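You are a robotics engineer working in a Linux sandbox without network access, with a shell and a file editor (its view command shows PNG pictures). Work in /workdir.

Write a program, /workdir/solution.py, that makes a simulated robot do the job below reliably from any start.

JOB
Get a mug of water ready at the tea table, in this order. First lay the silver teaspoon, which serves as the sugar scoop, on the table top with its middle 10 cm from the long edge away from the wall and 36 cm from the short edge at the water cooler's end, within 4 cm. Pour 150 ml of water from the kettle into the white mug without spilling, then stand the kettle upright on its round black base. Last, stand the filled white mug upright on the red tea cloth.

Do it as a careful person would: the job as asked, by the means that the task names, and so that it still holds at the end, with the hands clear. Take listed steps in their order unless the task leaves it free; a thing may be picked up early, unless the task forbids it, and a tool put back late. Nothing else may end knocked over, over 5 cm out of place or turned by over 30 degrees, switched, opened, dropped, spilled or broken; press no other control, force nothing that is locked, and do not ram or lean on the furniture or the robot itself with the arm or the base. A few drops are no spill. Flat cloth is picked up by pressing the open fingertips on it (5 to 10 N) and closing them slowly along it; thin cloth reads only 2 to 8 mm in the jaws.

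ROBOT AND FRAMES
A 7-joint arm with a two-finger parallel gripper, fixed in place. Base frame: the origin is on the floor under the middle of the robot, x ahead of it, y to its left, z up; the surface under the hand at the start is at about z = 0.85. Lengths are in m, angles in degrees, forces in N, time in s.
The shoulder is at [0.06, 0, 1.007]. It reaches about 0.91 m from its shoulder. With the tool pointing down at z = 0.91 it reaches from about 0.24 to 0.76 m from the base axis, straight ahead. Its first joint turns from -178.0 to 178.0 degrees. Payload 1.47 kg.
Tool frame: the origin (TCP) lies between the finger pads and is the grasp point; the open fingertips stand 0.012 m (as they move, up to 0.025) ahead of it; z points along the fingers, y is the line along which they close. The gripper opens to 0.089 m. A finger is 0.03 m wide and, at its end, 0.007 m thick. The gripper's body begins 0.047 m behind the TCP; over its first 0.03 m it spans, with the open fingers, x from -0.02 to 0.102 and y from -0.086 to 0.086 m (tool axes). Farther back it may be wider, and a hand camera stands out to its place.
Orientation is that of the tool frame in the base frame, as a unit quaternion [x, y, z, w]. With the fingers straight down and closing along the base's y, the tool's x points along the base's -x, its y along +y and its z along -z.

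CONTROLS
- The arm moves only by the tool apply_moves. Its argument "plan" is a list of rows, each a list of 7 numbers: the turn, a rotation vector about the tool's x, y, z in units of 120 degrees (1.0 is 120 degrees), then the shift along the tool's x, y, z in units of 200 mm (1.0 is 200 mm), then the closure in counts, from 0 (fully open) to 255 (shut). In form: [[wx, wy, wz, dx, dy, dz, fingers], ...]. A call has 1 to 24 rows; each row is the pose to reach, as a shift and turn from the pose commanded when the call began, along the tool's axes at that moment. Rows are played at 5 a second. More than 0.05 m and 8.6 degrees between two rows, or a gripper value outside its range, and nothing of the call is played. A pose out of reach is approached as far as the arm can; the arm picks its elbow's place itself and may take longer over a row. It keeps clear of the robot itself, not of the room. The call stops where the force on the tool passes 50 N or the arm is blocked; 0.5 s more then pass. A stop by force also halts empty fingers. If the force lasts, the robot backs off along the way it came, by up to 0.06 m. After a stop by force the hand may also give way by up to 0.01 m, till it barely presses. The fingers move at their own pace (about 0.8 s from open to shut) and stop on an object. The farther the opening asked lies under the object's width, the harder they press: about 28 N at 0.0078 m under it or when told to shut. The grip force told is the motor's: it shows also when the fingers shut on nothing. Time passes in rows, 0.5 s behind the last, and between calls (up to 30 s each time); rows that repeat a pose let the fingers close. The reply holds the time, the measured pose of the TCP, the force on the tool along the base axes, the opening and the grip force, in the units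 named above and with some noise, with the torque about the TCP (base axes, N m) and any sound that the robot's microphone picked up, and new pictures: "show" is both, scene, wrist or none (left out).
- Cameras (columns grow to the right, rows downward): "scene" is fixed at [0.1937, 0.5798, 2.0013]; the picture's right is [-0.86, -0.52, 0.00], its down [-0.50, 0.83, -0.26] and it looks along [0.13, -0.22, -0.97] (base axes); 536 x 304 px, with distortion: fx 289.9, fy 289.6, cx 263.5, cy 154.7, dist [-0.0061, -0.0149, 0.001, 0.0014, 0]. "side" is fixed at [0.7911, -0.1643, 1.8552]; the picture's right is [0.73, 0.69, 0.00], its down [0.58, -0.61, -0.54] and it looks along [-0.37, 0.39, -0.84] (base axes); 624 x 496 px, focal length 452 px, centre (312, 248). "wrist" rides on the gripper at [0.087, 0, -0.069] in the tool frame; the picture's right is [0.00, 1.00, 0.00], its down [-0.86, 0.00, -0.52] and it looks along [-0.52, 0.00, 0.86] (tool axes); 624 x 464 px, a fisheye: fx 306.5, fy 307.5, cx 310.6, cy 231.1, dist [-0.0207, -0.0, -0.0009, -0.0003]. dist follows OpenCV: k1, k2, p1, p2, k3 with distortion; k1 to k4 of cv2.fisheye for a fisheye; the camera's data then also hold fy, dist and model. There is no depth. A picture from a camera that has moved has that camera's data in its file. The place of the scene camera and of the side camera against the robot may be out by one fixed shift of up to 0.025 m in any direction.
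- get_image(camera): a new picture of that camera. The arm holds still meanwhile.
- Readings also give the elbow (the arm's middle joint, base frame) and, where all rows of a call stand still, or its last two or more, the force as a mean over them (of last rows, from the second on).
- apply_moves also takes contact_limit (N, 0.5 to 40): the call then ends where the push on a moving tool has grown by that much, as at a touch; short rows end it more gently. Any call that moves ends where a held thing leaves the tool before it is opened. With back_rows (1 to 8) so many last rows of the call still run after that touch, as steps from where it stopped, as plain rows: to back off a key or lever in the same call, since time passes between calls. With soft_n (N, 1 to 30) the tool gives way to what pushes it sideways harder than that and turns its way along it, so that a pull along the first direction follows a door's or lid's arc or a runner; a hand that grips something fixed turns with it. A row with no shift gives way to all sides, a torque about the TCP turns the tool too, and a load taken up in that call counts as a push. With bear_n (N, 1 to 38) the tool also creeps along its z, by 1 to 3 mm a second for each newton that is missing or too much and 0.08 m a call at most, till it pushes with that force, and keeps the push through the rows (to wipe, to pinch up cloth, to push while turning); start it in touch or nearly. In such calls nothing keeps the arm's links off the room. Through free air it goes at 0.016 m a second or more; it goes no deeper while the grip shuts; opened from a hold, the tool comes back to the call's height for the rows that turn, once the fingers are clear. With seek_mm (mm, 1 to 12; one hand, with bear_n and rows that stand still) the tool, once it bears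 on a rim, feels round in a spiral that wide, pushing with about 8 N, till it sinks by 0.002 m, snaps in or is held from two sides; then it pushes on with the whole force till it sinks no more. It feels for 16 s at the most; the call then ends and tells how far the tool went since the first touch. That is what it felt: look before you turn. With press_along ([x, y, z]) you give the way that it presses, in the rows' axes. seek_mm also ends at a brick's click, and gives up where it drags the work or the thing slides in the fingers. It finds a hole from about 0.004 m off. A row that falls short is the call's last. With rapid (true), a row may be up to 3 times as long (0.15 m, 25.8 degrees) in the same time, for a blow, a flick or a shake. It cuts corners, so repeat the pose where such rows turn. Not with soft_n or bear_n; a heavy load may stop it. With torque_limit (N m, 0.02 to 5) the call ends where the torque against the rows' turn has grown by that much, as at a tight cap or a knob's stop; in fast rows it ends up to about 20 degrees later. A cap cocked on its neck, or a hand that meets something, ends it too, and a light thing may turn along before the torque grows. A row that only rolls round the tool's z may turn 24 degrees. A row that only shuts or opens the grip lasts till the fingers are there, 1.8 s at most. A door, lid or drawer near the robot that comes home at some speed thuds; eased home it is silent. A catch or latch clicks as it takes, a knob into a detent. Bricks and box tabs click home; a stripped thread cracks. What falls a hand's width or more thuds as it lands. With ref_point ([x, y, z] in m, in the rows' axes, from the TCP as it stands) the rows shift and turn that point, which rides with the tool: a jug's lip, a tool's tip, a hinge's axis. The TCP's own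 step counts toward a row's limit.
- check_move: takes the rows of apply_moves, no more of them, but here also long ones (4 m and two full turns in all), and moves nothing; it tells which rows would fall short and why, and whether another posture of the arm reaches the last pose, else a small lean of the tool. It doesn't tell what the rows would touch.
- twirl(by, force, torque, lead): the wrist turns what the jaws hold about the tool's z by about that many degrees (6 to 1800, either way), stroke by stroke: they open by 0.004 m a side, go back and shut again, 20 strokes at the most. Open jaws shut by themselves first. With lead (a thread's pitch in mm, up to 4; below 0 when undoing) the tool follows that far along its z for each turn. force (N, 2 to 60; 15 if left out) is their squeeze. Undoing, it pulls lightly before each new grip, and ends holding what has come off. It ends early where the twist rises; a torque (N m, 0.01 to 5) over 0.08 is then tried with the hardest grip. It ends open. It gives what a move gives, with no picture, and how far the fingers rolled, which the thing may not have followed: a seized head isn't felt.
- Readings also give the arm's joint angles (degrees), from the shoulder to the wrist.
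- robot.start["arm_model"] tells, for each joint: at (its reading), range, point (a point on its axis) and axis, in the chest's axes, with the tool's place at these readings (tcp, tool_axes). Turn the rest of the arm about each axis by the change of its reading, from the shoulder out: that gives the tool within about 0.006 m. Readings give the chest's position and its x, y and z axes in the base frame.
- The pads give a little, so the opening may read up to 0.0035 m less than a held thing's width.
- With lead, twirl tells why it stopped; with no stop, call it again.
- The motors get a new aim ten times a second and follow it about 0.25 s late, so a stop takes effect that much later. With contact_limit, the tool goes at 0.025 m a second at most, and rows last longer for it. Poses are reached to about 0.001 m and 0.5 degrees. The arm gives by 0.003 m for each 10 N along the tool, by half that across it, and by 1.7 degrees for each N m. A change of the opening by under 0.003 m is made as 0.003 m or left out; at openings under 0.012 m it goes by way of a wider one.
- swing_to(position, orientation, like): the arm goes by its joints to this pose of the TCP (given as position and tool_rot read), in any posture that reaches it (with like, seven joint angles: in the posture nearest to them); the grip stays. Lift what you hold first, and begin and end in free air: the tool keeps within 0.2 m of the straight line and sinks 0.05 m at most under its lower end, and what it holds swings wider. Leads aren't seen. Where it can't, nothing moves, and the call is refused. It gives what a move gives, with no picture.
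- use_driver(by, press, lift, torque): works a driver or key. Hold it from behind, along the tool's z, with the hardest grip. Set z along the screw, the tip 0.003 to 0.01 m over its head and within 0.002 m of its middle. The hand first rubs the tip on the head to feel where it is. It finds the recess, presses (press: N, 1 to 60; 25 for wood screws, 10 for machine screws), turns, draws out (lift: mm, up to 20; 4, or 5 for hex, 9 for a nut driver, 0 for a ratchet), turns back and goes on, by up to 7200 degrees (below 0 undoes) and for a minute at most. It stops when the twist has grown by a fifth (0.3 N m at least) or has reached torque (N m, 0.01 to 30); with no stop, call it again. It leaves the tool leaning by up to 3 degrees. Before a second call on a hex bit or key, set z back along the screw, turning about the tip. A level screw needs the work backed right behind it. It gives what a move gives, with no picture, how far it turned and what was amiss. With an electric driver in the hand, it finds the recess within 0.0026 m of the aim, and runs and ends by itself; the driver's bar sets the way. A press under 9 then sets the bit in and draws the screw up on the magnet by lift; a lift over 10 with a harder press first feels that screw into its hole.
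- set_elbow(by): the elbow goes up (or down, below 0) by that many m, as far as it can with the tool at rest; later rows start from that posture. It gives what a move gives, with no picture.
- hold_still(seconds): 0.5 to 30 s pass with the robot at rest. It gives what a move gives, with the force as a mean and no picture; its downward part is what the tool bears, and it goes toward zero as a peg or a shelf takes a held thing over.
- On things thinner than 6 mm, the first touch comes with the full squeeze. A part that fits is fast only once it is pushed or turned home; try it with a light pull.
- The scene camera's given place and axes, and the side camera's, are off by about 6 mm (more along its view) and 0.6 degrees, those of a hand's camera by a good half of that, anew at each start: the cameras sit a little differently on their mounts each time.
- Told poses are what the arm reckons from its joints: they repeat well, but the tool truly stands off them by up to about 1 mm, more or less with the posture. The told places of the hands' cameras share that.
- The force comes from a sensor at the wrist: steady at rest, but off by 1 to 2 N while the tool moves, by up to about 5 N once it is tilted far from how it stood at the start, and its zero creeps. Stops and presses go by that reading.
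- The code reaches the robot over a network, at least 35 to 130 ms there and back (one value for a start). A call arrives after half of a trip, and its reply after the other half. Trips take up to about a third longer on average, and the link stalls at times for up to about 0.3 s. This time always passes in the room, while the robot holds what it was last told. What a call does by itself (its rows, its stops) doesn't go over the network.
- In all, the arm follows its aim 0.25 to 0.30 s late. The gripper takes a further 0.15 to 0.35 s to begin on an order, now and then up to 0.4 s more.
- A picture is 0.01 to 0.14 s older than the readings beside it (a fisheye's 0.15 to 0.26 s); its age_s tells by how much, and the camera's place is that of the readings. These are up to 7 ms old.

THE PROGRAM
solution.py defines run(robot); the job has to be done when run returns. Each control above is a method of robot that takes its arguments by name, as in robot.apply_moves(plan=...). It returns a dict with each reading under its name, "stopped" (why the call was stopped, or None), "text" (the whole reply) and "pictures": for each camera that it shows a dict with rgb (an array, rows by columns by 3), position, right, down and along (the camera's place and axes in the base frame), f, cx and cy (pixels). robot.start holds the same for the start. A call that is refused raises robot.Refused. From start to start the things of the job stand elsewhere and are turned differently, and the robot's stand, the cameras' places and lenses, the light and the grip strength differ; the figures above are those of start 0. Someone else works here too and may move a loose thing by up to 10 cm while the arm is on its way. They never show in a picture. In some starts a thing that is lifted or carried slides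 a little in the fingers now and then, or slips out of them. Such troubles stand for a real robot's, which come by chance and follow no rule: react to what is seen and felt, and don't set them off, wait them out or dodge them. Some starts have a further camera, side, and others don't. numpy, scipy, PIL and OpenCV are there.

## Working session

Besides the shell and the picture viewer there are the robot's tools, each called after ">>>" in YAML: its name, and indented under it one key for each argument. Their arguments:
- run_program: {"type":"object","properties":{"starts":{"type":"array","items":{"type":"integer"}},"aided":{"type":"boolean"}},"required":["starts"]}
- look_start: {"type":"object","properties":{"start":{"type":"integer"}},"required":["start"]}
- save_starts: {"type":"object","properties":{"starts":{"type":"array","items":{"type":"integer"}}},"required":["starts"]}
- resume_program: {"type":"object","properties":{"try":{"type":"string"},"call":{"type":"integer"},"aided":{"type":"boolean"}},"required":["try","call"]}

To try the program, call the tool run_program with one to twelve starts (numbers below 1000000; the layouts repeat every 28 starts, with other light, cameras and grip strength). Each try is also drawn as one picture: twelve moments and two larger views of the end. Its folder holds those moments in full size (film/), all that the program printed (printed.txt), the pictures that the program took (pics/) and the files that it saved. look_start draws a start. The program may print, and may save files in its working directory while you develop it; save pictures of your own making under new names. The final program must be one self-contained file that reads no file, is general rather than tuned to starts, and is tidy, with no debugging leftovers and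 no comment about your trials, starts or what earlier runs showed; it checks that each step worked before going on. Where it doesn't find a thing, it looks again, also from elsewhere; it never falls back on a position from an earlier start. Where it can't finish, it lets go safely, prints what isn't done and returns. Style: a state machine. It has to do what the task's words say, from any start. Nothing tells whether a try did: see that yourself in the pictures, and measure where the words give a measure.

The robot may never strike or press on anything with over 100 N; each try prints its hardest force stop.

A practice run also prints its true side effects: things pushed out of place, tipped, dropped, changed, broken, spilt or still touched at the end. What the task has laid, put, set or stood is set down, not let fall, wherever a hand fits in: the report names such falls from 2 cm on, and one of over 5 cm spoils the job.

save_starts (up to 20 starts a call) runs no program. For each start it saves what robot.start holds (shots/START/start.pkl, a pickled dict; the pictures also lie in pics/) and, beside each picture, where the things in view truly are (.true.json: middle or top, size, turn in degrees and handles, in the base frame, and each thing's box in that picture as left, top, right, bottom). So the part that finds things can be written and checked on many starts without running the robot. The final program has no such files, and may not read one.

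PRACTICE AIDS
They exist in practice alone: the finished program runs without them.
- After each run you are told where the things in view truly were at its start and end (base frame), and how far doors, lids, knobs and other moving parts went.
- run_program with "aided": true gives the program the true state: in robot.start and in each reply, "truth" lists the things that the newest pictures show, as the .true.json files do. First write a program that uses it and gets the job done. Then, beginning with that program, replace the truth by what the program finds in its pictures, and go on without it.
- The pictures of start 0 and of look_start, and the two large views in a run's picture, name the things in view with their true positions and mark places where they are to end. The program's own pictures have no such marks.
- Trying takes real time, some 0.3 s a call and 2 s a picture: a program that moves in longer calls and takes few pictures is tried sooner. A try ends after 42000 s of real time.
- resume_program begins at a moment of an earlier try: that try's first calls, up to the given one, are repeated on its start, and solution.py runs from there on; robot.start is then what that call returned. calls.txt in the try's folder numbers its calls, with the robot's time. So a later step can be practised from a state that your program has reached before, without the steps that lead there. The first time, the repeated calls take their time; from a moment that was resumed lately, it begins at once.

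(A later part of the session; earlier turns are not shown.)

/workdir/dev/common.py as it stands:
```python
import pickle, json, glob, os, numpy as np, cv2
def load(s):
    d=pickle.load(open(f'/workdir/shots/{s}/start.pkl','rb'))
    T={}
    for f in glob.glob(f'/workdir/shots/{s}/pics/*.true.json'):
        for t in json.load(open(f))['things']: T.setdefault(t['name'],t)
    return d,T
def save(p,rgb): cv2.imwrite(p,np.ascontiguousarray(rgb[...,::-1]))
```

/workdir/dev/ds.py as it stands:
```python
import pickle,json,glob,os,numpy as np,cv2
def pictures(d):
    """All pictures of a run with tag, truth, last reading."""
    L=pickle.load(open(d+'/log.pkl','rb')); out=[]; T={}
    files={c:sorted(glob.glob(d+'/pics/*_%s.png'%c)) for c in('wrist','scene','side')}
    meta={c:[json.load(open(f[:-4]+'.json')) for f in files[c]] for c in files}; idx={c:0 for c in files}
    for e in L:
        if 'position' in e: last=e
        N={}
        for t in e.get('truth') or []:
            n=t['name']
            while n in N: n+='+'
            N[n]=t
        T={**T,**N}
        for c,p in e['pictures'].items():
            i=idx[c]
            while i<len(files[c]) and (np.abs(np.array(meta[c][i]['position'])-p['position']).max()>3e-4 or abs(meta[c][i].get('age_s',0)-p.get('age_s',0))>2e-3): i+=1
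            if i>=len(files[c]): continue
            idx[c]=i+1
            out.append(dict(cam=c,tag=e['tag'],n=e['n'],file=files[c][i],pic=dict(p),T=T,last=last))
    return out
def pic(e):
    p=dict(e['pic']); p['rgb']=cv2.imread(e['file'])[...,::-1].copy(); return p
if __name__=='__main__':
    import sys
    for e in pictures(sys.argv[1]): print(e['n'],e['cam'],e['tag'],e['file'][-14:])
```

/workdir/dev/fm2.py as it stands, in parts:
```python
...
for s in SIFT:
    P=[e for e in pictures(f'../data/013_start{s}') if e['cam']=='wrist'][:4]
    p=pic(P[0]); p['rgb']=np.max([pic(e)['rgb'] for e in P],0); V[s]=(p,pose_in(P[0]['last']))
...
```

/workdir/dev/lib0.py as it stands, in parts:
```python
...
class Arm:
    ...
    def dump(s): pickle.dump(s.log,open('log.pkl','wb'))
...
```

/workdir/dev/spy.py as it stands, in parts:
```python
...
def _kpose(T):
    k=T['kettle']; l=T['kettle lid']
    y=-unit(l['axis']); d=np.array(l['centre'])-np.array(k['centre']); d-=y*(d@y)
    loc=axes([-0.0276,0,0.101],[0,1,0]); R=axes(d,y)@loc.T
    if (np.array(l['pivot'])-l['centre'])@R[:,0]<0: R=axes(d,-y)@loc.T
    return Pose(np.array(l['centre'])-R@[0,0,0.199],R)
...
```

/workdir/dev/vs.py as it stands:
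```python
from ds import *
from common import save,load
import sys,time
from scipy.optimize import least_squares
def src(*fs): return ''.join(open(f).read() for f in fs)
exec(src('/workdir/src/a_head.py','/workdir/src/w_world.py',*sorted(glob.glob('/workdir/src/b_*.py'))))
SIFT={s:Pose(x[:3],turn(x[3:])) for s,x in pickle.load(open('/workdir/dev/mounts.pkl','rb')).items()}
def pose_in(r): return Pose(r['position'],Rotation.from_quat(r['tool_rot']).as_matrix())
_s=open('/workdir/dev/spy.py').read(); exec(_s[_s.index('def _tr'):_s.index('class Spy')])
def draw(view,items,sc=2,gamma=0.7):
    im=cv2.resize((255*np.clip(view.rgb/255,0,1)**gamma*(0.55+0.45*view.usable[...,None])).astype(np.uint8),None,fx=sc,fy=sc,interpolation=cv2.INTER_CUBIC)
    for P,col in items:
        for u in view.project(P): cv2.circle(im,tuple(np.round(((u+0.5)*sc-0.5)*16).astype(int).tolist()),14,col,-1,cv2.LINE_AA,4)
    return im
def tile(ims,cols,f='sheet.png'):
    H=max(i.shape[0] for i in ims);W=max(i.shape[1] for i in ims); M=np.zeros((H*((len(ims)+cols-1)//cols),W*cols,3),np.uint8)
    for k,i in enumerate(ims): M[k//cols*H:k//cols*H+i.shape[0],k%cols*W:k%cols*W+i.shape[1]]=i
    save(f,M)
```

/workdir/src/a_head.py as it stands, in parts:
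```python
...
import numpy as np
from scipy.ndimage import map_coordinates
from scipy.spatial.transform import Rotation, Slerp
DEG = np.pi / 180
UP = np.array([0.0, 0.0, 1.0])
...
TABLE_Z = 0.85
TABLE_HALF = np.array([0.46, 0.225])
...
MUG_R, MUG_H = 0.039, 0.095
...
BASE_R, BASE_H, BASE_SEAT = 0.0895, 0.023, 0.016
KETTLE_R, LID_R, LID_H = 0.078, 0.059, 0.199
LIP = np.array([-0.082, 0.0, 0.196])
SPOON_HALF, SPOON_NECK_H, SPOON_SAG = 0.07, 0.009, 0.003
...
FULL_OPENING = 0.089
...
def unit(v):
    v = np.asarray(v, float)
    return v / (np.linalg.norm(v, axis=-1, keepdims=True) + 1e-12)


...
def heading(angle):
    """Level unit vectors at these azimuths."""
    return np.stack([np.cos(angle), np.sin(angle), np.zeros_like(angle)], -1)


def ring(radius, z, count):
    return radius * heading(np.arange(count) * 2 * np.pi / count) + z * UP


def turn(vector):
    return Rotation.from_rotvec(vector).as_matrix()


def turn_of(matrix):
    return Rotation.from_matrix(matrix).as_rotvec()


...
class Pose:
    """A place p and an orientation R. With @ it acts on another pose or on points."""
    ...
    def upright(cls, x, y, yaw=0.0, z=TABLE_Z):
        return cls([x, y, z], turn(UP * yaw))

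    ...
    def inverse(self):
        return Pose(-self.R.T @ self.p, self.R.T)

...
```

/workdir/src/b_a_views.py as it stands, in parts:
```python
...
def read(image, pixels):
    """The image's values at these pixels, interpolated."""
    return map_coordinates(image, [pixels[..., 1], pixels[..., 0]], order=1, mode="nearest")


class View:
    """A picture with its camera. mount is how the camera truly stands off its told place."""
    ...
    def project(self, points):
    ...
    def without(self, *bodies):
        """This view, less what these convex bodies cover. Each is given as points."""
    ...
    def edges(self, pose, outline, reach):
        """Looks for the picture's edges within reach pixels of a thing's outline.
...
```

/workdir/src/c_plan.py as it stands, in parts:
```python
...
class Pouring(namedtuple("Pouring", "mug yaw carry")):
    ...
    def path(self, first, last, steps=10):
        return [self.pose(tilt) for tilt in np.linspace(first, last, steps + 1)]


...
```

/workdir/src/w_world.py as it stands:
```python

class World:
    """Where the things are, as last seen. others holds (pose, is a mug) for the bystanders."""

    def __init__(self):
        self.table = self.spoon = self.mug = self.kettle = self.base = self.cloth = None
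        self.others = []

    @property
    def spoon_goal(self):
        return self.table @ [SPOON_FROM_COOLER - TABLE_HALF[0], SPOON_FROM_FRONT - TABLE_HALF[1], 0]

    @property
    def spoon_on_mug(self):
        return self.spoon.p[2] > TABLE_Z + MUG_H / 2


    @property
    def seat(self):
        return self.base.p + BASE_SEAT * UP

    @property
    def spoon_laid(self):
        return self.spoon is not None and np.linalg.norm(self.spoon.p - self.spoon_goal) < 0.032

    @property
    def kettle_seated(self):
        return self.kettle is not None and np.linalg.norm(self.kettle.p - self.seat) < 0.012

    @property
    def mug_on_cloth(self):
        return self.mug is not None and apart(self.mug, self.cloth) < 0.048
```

View /workdir/dev/sheet.png

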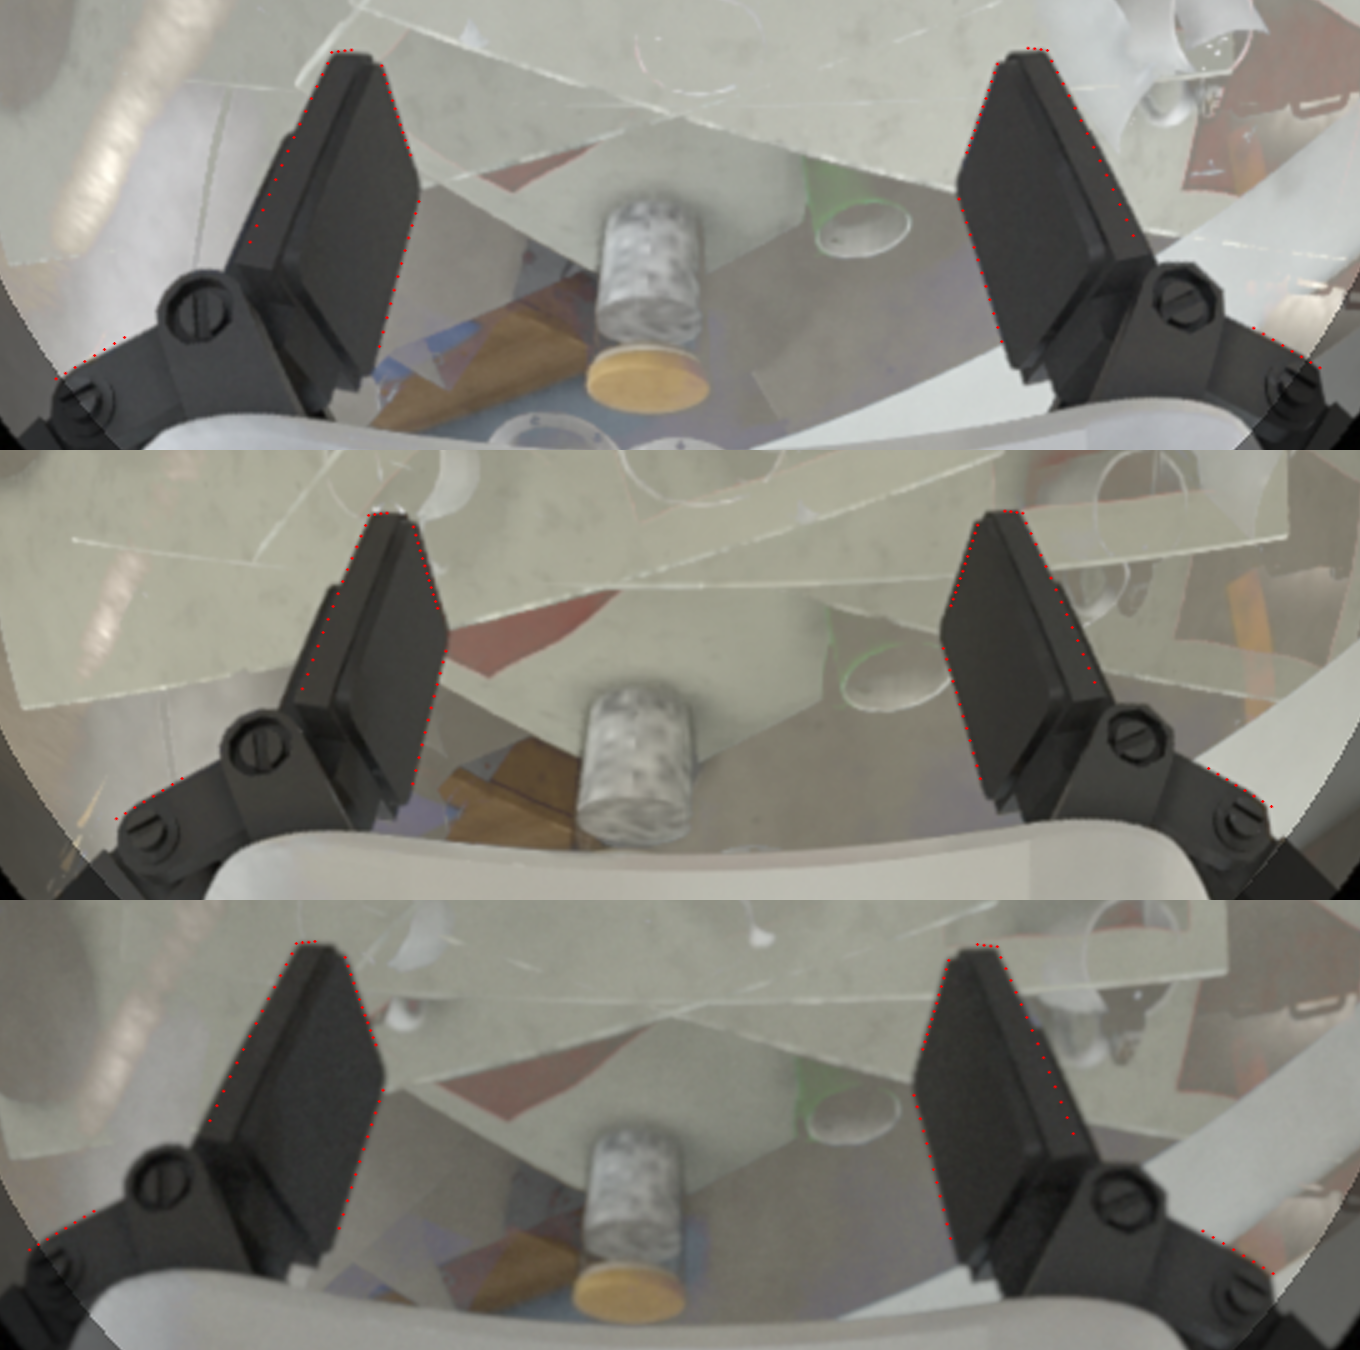

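```bash
cd /workdir/dev; cat > fm3.py <<'E'
from vs import *
V={}
for s in SIFT:
    P=[e for e in pictures(f'../data/013_start{s}') if e['cam']=='wrist'][:4]
    p=pic(P[0]); p['rgb']=np.max([pic(e)['rgb'] for e in P],0); V[s]=(p,pose_in(P[0]['last']))
S=np.array([[(-.015,.0444,-.022),(-.015,.0444,.006),(-1,-1,0)],
 [(-.011,.0444,.0097),(.009,.0444,.0097),(0,-1,1)],
 [(.015,.0475,.0093),(.015,.0505,.0093),(1,0,1)],
 [(.015,.0517,.007),(.015,.0517,-.003),(0,1,0)],
 [(.008,.0675,-.039),(.008,.0745,-.047),(0,1,1)]])
N=[12,12,6,8,8]
def outl(S,sides=(1,-1)):
    P=[];T=[];O=[]
    for sd in sides:
        for (a,b,o),n in zip(S*[1,sd,1],N): P.append(np.linspace(a,b,n)); T.append(np.tile(unit(b-a),(n,1))); O.append(np.tile(o,(n,1)))
    P,T,O=map(np.vstack,(P,T,O)); return lambda eye:(P,T,O,np.ones(len(P)))
def mod(x):
    R=S.copy(); x=x.reshape(5,2)
    for i,ax in enumerate((1,2,2,1,2)): R[i,:2,ax]+=x[i]
    return R
x=np.zeros(10); views={s:View(V[s][0]) for s in V}; keys=list(V)
for it in range(3):
    F={}
    for s,v in views.items():
        pose,q=fit([v],outl(mod(x)),V[s][1],[.004]*3+[.003]*3,(24,12,6,3),v.pose); 
        v2=copy.copy(v); v2.usable=np.ones_like(v.usable); F[s]=v2.edges(pose,outl(mod(x)),3)
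    def res(y):
        P=outl(mod(y[:10]))(0)[0]; r=[y[:2]/0.0002]
        for s,m in zip(keys,y[10:].reshape(-1,6)):
            v=copy.copy(views[s]); v.pose=v.pose@Pose(m[:3],turn(m[3:]))
            r+=[(np.sum(v.project(V[s][1]@P)*F[s][1],1)-F[s][2])*F[s][3]/0.7,(m[:3]-SIFT[s].p)/[.0015,.0015,.003],(m[3:]-turn_of(SIFT[s].R))/0.002]
        return np.concatenate(r)
    y=least_squares(res,np.r_[x,np.zeros(72)],loss='soft_l1',x_scale=1e-3).x; x=y[:10]; print(np.round(x*1000,2),np.abs(res(y)).mean())
print(np.round(mod(x)[:,:2],4).tolist())
E=[];M={}
for s in V:
    v=View(V[s][0]); tool=V[s][1]
    pose,q=fit([v],outl(mod(x)),tool,[.004]*3+[.006]*3,(24,12,6,3,2),v.pose)
    m=M[s]=v.pose.inverse()@tool@pose.inverse()@v.pose
    E.append(np.r_[(m.p-SIFT[s].p)*1000,turn_of(m.R@SIFT[s].R.T)/DEG])
    print(s,'q %.2f'%q,np.round(m.p*1000,1),np.round(turn_of(m.R)/DEG,2),'err',np.round(E[-1],2))
print(np.mean(E,0),np.std(E,0))
pickle.dump({s:m for s,m in zip(keys,y[10:].reshape(-1,6))},open('mounts2.pkl','wb'))
A=[]
for s in range(40):
    d=load(s)[0]; v=View(d['pictures']['wrist']); tool=pose_in(d)
    pose,q=fit([v],outl(mod(x)),tool,[.004]*3+[.006]*3,(24,12,6,3,2),v.pose); m=v.pose.inverse()@tool@pose.inverse()@v.pose; A.append(np.r_[m.p*1000,q])
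A=np.array(A); print(np.round(A[:,3],2)); A=A[A[:,3]>0.6]; print(A.mean(0),A.std(0),np.abs(A).max(0))
E
python3 fm3.py
```

```text
[ 0.02  0.06 -0.16 -0.1  -0.51 -0.5  -0.44 -0.38 -0.45  0.25] 0.2368143191662586
[ 0.01  0.05 -0.21 -0.16 -0.57 -0.59 -0.46 -0.4  -0.49  0.24] 0.21285047333795687
[ 0.01  0.05 -0.21 -0.16 -0.57 -0.59 -0.46 -0.4  -0.5   0.24] 0.2109669071729717
[[[-0.015, 0.0444, -0.022], [-0.015, 0.0445, 0.006]], [[-0.011, 0.0444, 0.0095], [0.009, 0.0444, 0.0095]], [[0.015, 0.0475, 0.0087], [0.015, 0.0505, 0.0087]], [[0.015, 0.0512, 0.007], [0.015, 0.0513, -0.003]], [[0.008, 0.0675, -0.0395], [0.008, 0.0745, -0.0468]]]
57 q 1.00 [-2.5  3.3  3.8] [-0.02  0.07  0.07] err [-0.41  1.11  1.38  0.06 -0.28  0.05]
58 q 1.00 [2.1 1.2 0.5] [0.03 0.1  0.  ] err [ 1.42 -0.18  2.64 -0.06 -0.13  0.02]
63 q 0.95 [2.5 4.5 2.4] [-0.11  0.25  0.39] err [-0.3   0.8   0.92 -0.05 -0.23 -0.14]
65 q 1.00 [1.2 0.1 2.2] [0.04 0.02 0.01] err [-2.05  1.38  0.96  0.07  0.19 -0.03]
66 q 1.00 [-1.  -0.2 -1.3] [-0.04  0.06  0.31] err [-3.33 -0.02 -2.52  0.09  0.47 -0.29]
68 q 1.00 [ 1.1 -2.2  4.4] [ 0.09 -0.1  -0.2 ] err [-1.47 -1.02  0.97 -0.21  0.28 -0.01]
69 q 1.00 [-3.8 -1.2 -9. ] [-0.13 -0.06  0.02] err [-1.27 -0.09  0.8   0.18  0.01 -0.03]
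71 q 0.99 [ 1.4 -1.7  5.1] [0.04 0.14 0.09] err [ 0.47 -1.24  3.7  -0.2  -0.49  0.14]
72 q 1.00 [6.  4.1 1.4] [ 0.05  0.06 -0.17] err [-0.8   0.64 -2.71 -0.21  0.09 -0.04]
74 q 1.00 [-3.5  0.4  3.2] [ 0.01 -0.08  0.07] err [-2.02  1.64  0.31 -0.02  0.12 -0.  ]
76 q 1.00 [-1.5  0.7 -6.2] [-0.    0.12  0.25] err [ 0.19  1.86 -6.08 -0.28 -0.06  0.16]
82 q 1.00 [ 3.1 -0.9 -0.9] [-0.05  0.13  0.06] err [ 0.55 -1.97  2.6   0.1  -0.06  0.06]
[-0.75077099  0.24289924  0.24653467 -0.04329507 -0.0075772  -0.01064003] [1.28623079 1.15985838 2.6245256  0.14406186 0.25040927 0.11457717]
[0.95 0.86 0.98 0.96 0.99 0.99 0.87 0.98 0.98 0.99 0.8  0.96 0.99 0.98
 0.95 0.97 0.88 0.88 0.97 0.99 0.96 0.99 1.   0.99 0.98 0.96 0.99 0.99
 1.   0.98 0.95 0.87 1.   0.97 0.98 0.84 0.93 0.95 0.96 0.99]
[-0.16088656  1.41443816  0.68043634  0.95342985] [2.01782088 1.88700259 3.83301008 0.0484946 ] [5.48648356 4.67653956 9.22674545 1.        ]
```

```bash
cd /workdir; cat > src/b_b_shapes.py <<'E'


# ---------------------------------------------------------------------------------------------
# Outlines. Each gives, for an eye in the thing's frame, the points that the eye sees on it, the
# outline's way there, the way outward, and whether outside is brighter (1), darker (-1) or either.
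# ---------------------------------------------------------------------------------------------

def joined(*parts):
    return tuple(np.concatenate(column) for column in zip(*parts))


def kept(part, keep):
    return tuple(column[keep] for column in part)


def line(start, end, outward, sign, count):
    return (np.linspace(start, end, count), np.tile(unit(np.subtract(end, start)), (count, 1)),
            np.tile(outward, (count, 1)), np.full(count, sign))


def circle(radius, z, sign, count):
    outward = ring(1, 0, count)
    return radius * outward + z * UP, np.cross(UP, outward), outward, np.full(count, sign)


def fingers_outline(eye):
    lines = (((-0.014, 0.0444, -0.022), (-0.014, 0.0444, 0.006), (-1, -1, 0), 12),
             ((-0.010, 0.0444, 0.0096), (0.010, 0.0444, 0.0096), (0, -1, 1), 12),
             ((0.016, 0.0475, 0.0088), (0.016, 0.0505, 0.0088), (1, 0, 1), 6),
             ((0.016, 0.0512, 0.007), (0.016, 0.0512, -0.003), (0, 1, 0), 8),
             ((0.009, 0.0675, -0.0394), (0.009, 0.0745, -0.0467), (0, 1, 1), 8))
    return joined(*(line(*(np.array(a[:3]) * [1, side, 1]), 1, a[3])
                    for a in lines for side in (-1, 1)))


def find_mount(picture, tool):
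    """How the hand camera stands off its told place, from where it sees the open fingers."""
    view = View(picture)
    seen, share = fit([view], fingers_outline, tool, [0.004] * 3 + [0.006] * 3,
                      (24, 12, 6, 3, 2), view.pose)
    return view.pose.inverse() @ tool @ seen.inverse() @ view.pose, share
E
cd dev; cat >> vs.py <<'E'
_M={}
def mount(s):
    if s not in _M:
        d=[x for x in sorted(glob.glob(f'/workdir/data/*_start{s}')) if os.path.exists(x+'/pics/000_wrist.png')][0]
        e=[e for e in pictures(d) if e['cam']=='wrist'][0]; _M[s]=find_mount(pic(e),pose_in(e['last']))[0]
    return _M[s]
def mk(o,off,z=None):
    y=o.get('yaw',0)*DEG; c=np.array(o['centre'])-off*heading(y); return Pose.upright(c[0],c[1],y,o['foot_top_z'][0] if z is None else z)
def truth(T,n):
    if n=='kettle': return _kpose(T) if 'kettle lid' in T and T['kettle'].get('tilt',0)>1 or 'kettle lid' in T and T['kettle']['centre'][2]>0.97 else mk(T['kettle'],0.0276)
    if n=='mug': return mk(T['mug'],0.019,TABLE_Z)
    if n=='base': return mk(T['kettle base'],0,TABLE_Z)
    if n=='cloth': return mk(T['tea cloth'],0,TABLE_Z)
    if n=='spoon': return mk(T['teaspoon'],0,0.941 if T['teaspoon']['centre'][2]>0.9 else TABLE_Z)
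    if n=='table': t=T['tea table top']; return Pose.upright(*t['top'][:2],t['yaw']*DEG)
def rect(v,pose,ax,x0,x1,y0,y1,res,off=(0,0,0),grid=0.01,gamma=0.6):
    xs=np.arange(x0,x1,res); ys=np.arange(y1,y0,-res); I=np.eye(3)
    P=pose@(np.array(off)+xs[None,:,None]*I[ax[0]]+ys[:,None,None]*I[ax[1]])
    uv=v.project(P).astype(np.float32); im=cv2.remap(v.rgb,uv[...,0],uv[...,1],cv2.INTER_CUBIC); im=(255*np.clip(im/255.,0,1)**gamma).astype(np.uint8)
    for x in np.arange(np.ceil(x0/grid),x1/grid):
        for y in np.arange(np.ceil(y0/grid),y1/grid):
            c=(int(round((x*grid-x0)/res)),int(round((y1-y*grid)/res))); big=x%5==0 and y%5==0
            cv2.circle(im,c,2 if big else 1,(255,0,0) if big else (0,255,255),-1)
            if big: cv2.putText(im,'%d,%d'%(round(x*grid*1000),round(y*grid*1000)),(c[0]+3,c[1]-3),0,0.35,(255,255,0),1)
    return im
E
python3 - <<'E'
from vs import *
ims=[]
for s,tag in ((74,'close kettle'),(65,'after'),(74,':grip')):
    e=[e for e in pictures(f'../data/014_start{s}') if tag in e['tag']][0]; v=View(pic(e),mount(s)); k=truth(e['T'],'kettle'); print(np.round(k.inverse()@v.pose.p,3))
    ims.append(rect(v,k,(0,2),-0.1,0.15,-0.01,0.24,0.0004))
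for s,tag,n,z in ((57,'close spoon','spoon',0.008),(57,'close mug','mug',0.095),(65,'close mug','spoon',0.005)):
    e=[e for e in pictures(f'../data/013_start{s}') if tag in e['tag']][0]; v=View(pic(e),mount(s)); k=truth(e['T'],n)
    ims.append(rect(v,k,(0,1),-0.09,0.09,-0.06,0.06,0.0003,(0,0,z))); print(e['T']['teaspoon'],e['T']['mug'])
tile(ims,3)
E
```

```text
[ 0.11  -0.132  0.243]
[0.117 0.134 0.24 ]
[ 0.109 -0.058  0.232]
{'name': 'teaspoon', 'centre': [0.562, 0.193, 0.951], 'size': [0.14, 0.029, 0.014], 'yaw': -135.0, 'tilt': 3, 'foot_top_z': [0.942, 0.96], 'handles': [[0.575, 0.206, 0.95]]} {'name': 'mug', 'centre': [0.549, 0.18, 0.897], 'size': [0.116, 0.078, 0.095], 'yaw': -135.0, 'tilt': 0, 'foot_top_z': [0.85, 0.945], 'handles': [[0.511, 0.142, 0.905]]}
{'name': 'teaspoon', 'centre': [0.375, 0.305, 0.857], 'size': [0.14, 0.029, 0.014], 'yaw': -166.0, 'tilt': 0, 'foot_top_z': [0.85, 0.864], 'handles': [[0.393, 0.31, 0.857]]} {'name': 'mug', 'centre': [0.549, 0.18, 0.897], 'size': [0.116, 0.078, 0.095], 'yaw': -135.0, 'tilt': 0, 'foot_top_z': [0.85, 0.945], 'handles': [[0.511, 0.142, 0.905]]}
{'name': 'teaspoon', 'centre': [0.331, 0.32, 0.857], 'size': [0.14, 0.029, 0.014], 'yaw': -165.0, 'tilt': 0, 'foot_top_z': [0.85, 0.864], 'handles': [[0.35, 0.325, 0.857]]} {'name': 'mug', 'centre': [0.458, 0.159, 0.897], 'size': [0.116, 0.078, 0.095], 'yaw': -135.0, 'tilt': 0, 'foot_top_z': [0.85, 0.945], 'handles': [[0.42, 0.121, 0.905]]}
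```

View /workdir/dev/sheet.png

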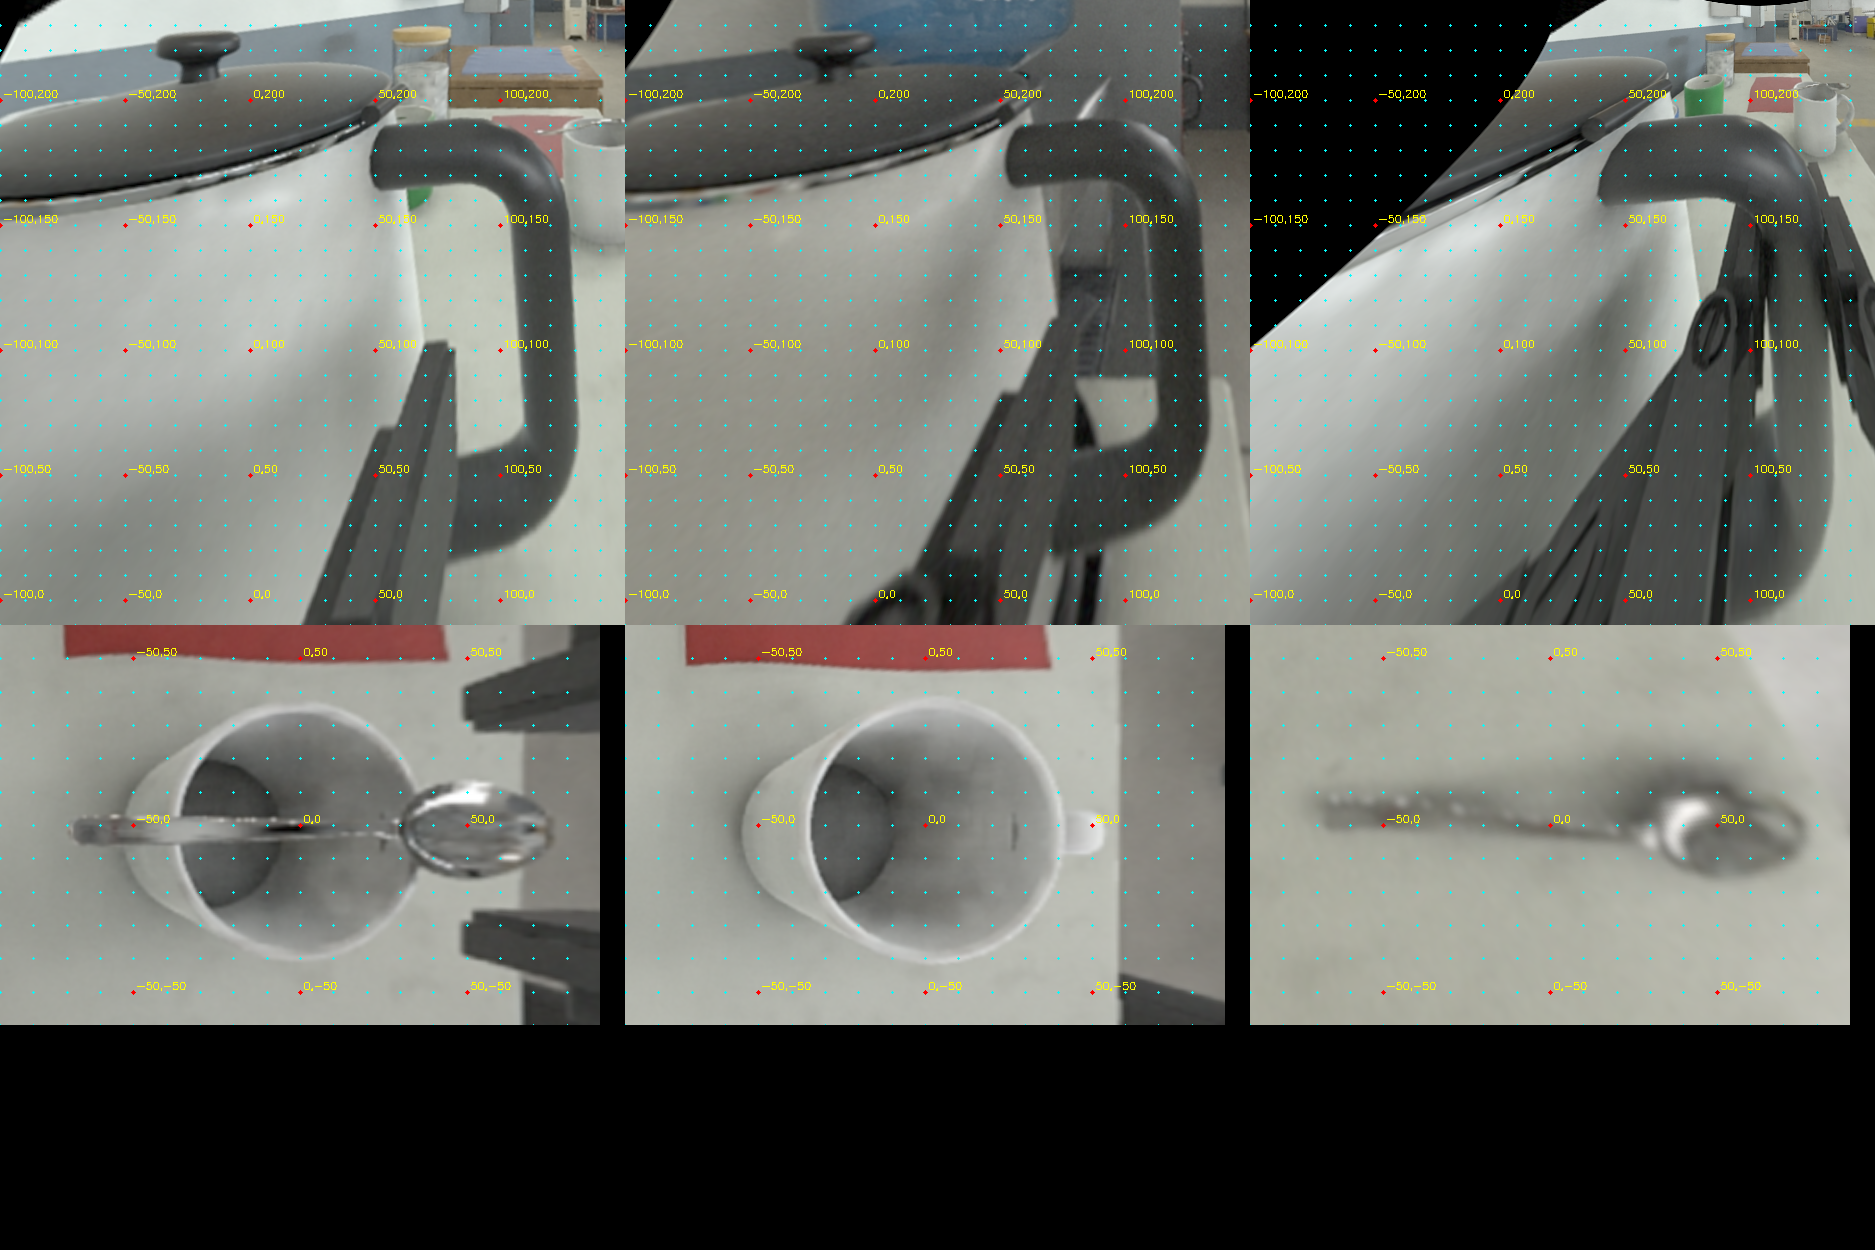

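```bash
cd /workdir; python3 - <<'E'
p='src/b_b_shapes.py'; s=open(p).read()
i=s.index('def find_mount')
s=s[:i]+'''def table_outline(eye):
    corners = np.array([[-1, -1, 0], [1, -1, 0], [1, 1, 0], [-1, 1, 0]]) * [*TABLE_HALF, 0]
    sides = zip(corners, np.roll(corners, -1, 0), (40, 24, 20, 24))
    return joined(*(line(a + 0.03 * (b - a), b - 0.03 * (b - a), unit(a + b), -1, count)
                    for a, b, count in sides))


def base_outline(eye):
    rim, foot = circle(BASE_R - 0.001, BASE_H - 0.001, 1, 48), circle(BASE_R, 0.002, 1, 48)
    return joined(kept(rim, np.sum(rim[2] * (eye - rim[0]), 1) < 0),
                  kept(foot, np.sum(foot[2] * (eye - foot[0]), 1) > 0))


def mug_outline(eye):
    return joined(circle(MUG_R - 0.0042, MUG_H - 0.001, 1, 32), circle(MUG_R, MUG_H - 0.002, -1, 32))


def spoon_outline(eye):
    rim, _, outward, signs = circle(1, 0, 0, 20)
    bowl = (rim * [0.0215, 0.014, 0] + [0.0485, 0, 0.013],
            unit(np.cross(UP, outward) * [0.0215, 0.014, 0]), outward, signs)
    return joined(bowl, *(line((-0.064, side * 0.0045, 0.006), (0.02, side * 0.002, 0.01),
                               (0, side, 0), 0, 16) for side in (-1, 1)))


def handle_line(count):
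    """Points along the middle of the kettle's handle, and its way there."""
    lengths = np.r_[0, np.cumsum(np.linalg.norm(np.diff(HANDLE_KNOTS, axis=0), axis=1))]
    curve, at = PchipInterpolator(lengths, HANDLE_KNOTS), np.linspace(0, lengths[-1], count)
    return curve(at), unit(curve(at, 1))


def kettle_outline(eye):
    middle, way = handle_line(36)
    across, signs = unit(np.cross(way, middle - eye)), np.ones(len(middle))
    handle = [(middle + side * HANDLE_R * across, way, side * across, signs) for side in (-1, 1)]
    collar = circle(COLLAR[2], 0, 1, 24)
    collar = (collar[0][:, ::-1] + [COLLAR[0], 0, COLLAR[1]], collar[1][:, ::-1],
              np.tile([-1, 0, 0], (24, 1)), collar[3])
    collar = kept(collar, unit(eye - collar[0])[:, 1:] @ [0, 0] + np.sum(
        unit(collar[0] - [COLLAR[0], 0, COLLAR[1]]) * unit(eye - collar[0]), 1) > 0.3)
    lid, foot = circle(LID_R, LID_H, 1, 60), circle(KETTLE_R, 0.001, 1, 32)
    parts = joined(*handle, collar, kept(lid, lid[0][:, 0] < 0.052), foot)
    sight = parts[0][:, None] + np.linspace(0.02, 0.2, 16)[:, None] * unit(eye - parts[0])[:, None]
    radius = np.interp(sight[..., 2], [0, LID_H, LID_H + 0.014], [KETTLE_R, LID_R, 0], right=0)
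    return kept(parts, np.all(np.hypot(sight[..., 0], sight[..., 1]) >= radius, 1))


'''+s[i:]
open(p,'w').write(s)
p='src/a_head.py'; s=open(p).read()
s=s.replace("from scipy.ndimage","from scipy.interpolate import PchipInterpolator\nfrom scipy.ndimage")
s=s.replace("LIP = np","""HANDLE_R, COLLAR = 0.011, (0.0595, 0.177, 0.0115)
HANDLE_KNOTS = np.array([(x, 0, z) for x, z in (
    (0.066, 0.177), (0.085, 0.179), (0.100, 0.176), (0.111, 0.168), (0.116, 0.152), (0.1185, 0.12),
    (0.121, 0.072), (0.118, 0.055), (0.108, 0.044), (0.083, 0.037))])
LIP = np""")
open(p,'w').write(s)
E
cd dev; cat >> vs.py <<'E'
def hand_bodies(tool,opening):
    half,tip=opening/2,0.025-0.013*(opening/FULL_OPENING)**2
    out=[[(x,y,-0.047) for x in(-0.03,0.042) for y in np.linspace(-0.06,0.06,9)]]
    for sd in(-1,1):
        out.append([(x,sd*(half+y),tip+z) for x in(-0.017,0.018) for y,z in((-0.001,-0.001),(0.009,-0.001),(0.014,-0.045),(-0.001,-0.05))])
        out.append([(x,sd*(half+y),tip+z) for x in(-0.017,0.022) for y,z in((0.002,-0.04),(0.018,-0.04),(0.04,-0.062),(0.002,-0.062))])
    return [tool@np.array(b) for b in out]
def wview(e,s):
    v=View(pic(e),mount(s)); return v.without(*hand_bodies(pose_in(e['last']),e['last']['opening']))
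E
python3 - <<'E'
from vs import *
ims=[]
for r,s,tag,i in (('014',74,'close kettle',0),('014',65,'after',0),('014',74,':grip',0),('014',57,'held',1),('013',57,'survey:',1),('013',69,'survey:',0)):
    e=[e for e in pictures(f'../data/{r}_start{s}') if tag in e['tag'] and e['cam']=='wrist'][i]; v=wview(e,s); it=[]
    for n,o in (('kettle',kettle_outline),('base',base_outline),('mug',mug_outline),('spoon',spoon_outline),('table',table_outline)):
        k=truth(e['T'],n); it.append((k@o(k.inverse()@v.pose.p)[0],(255,0,0)))
    ims.append(draw(v,it,1.5))
tile(ims,2)
E
```

```text
(no output)
```

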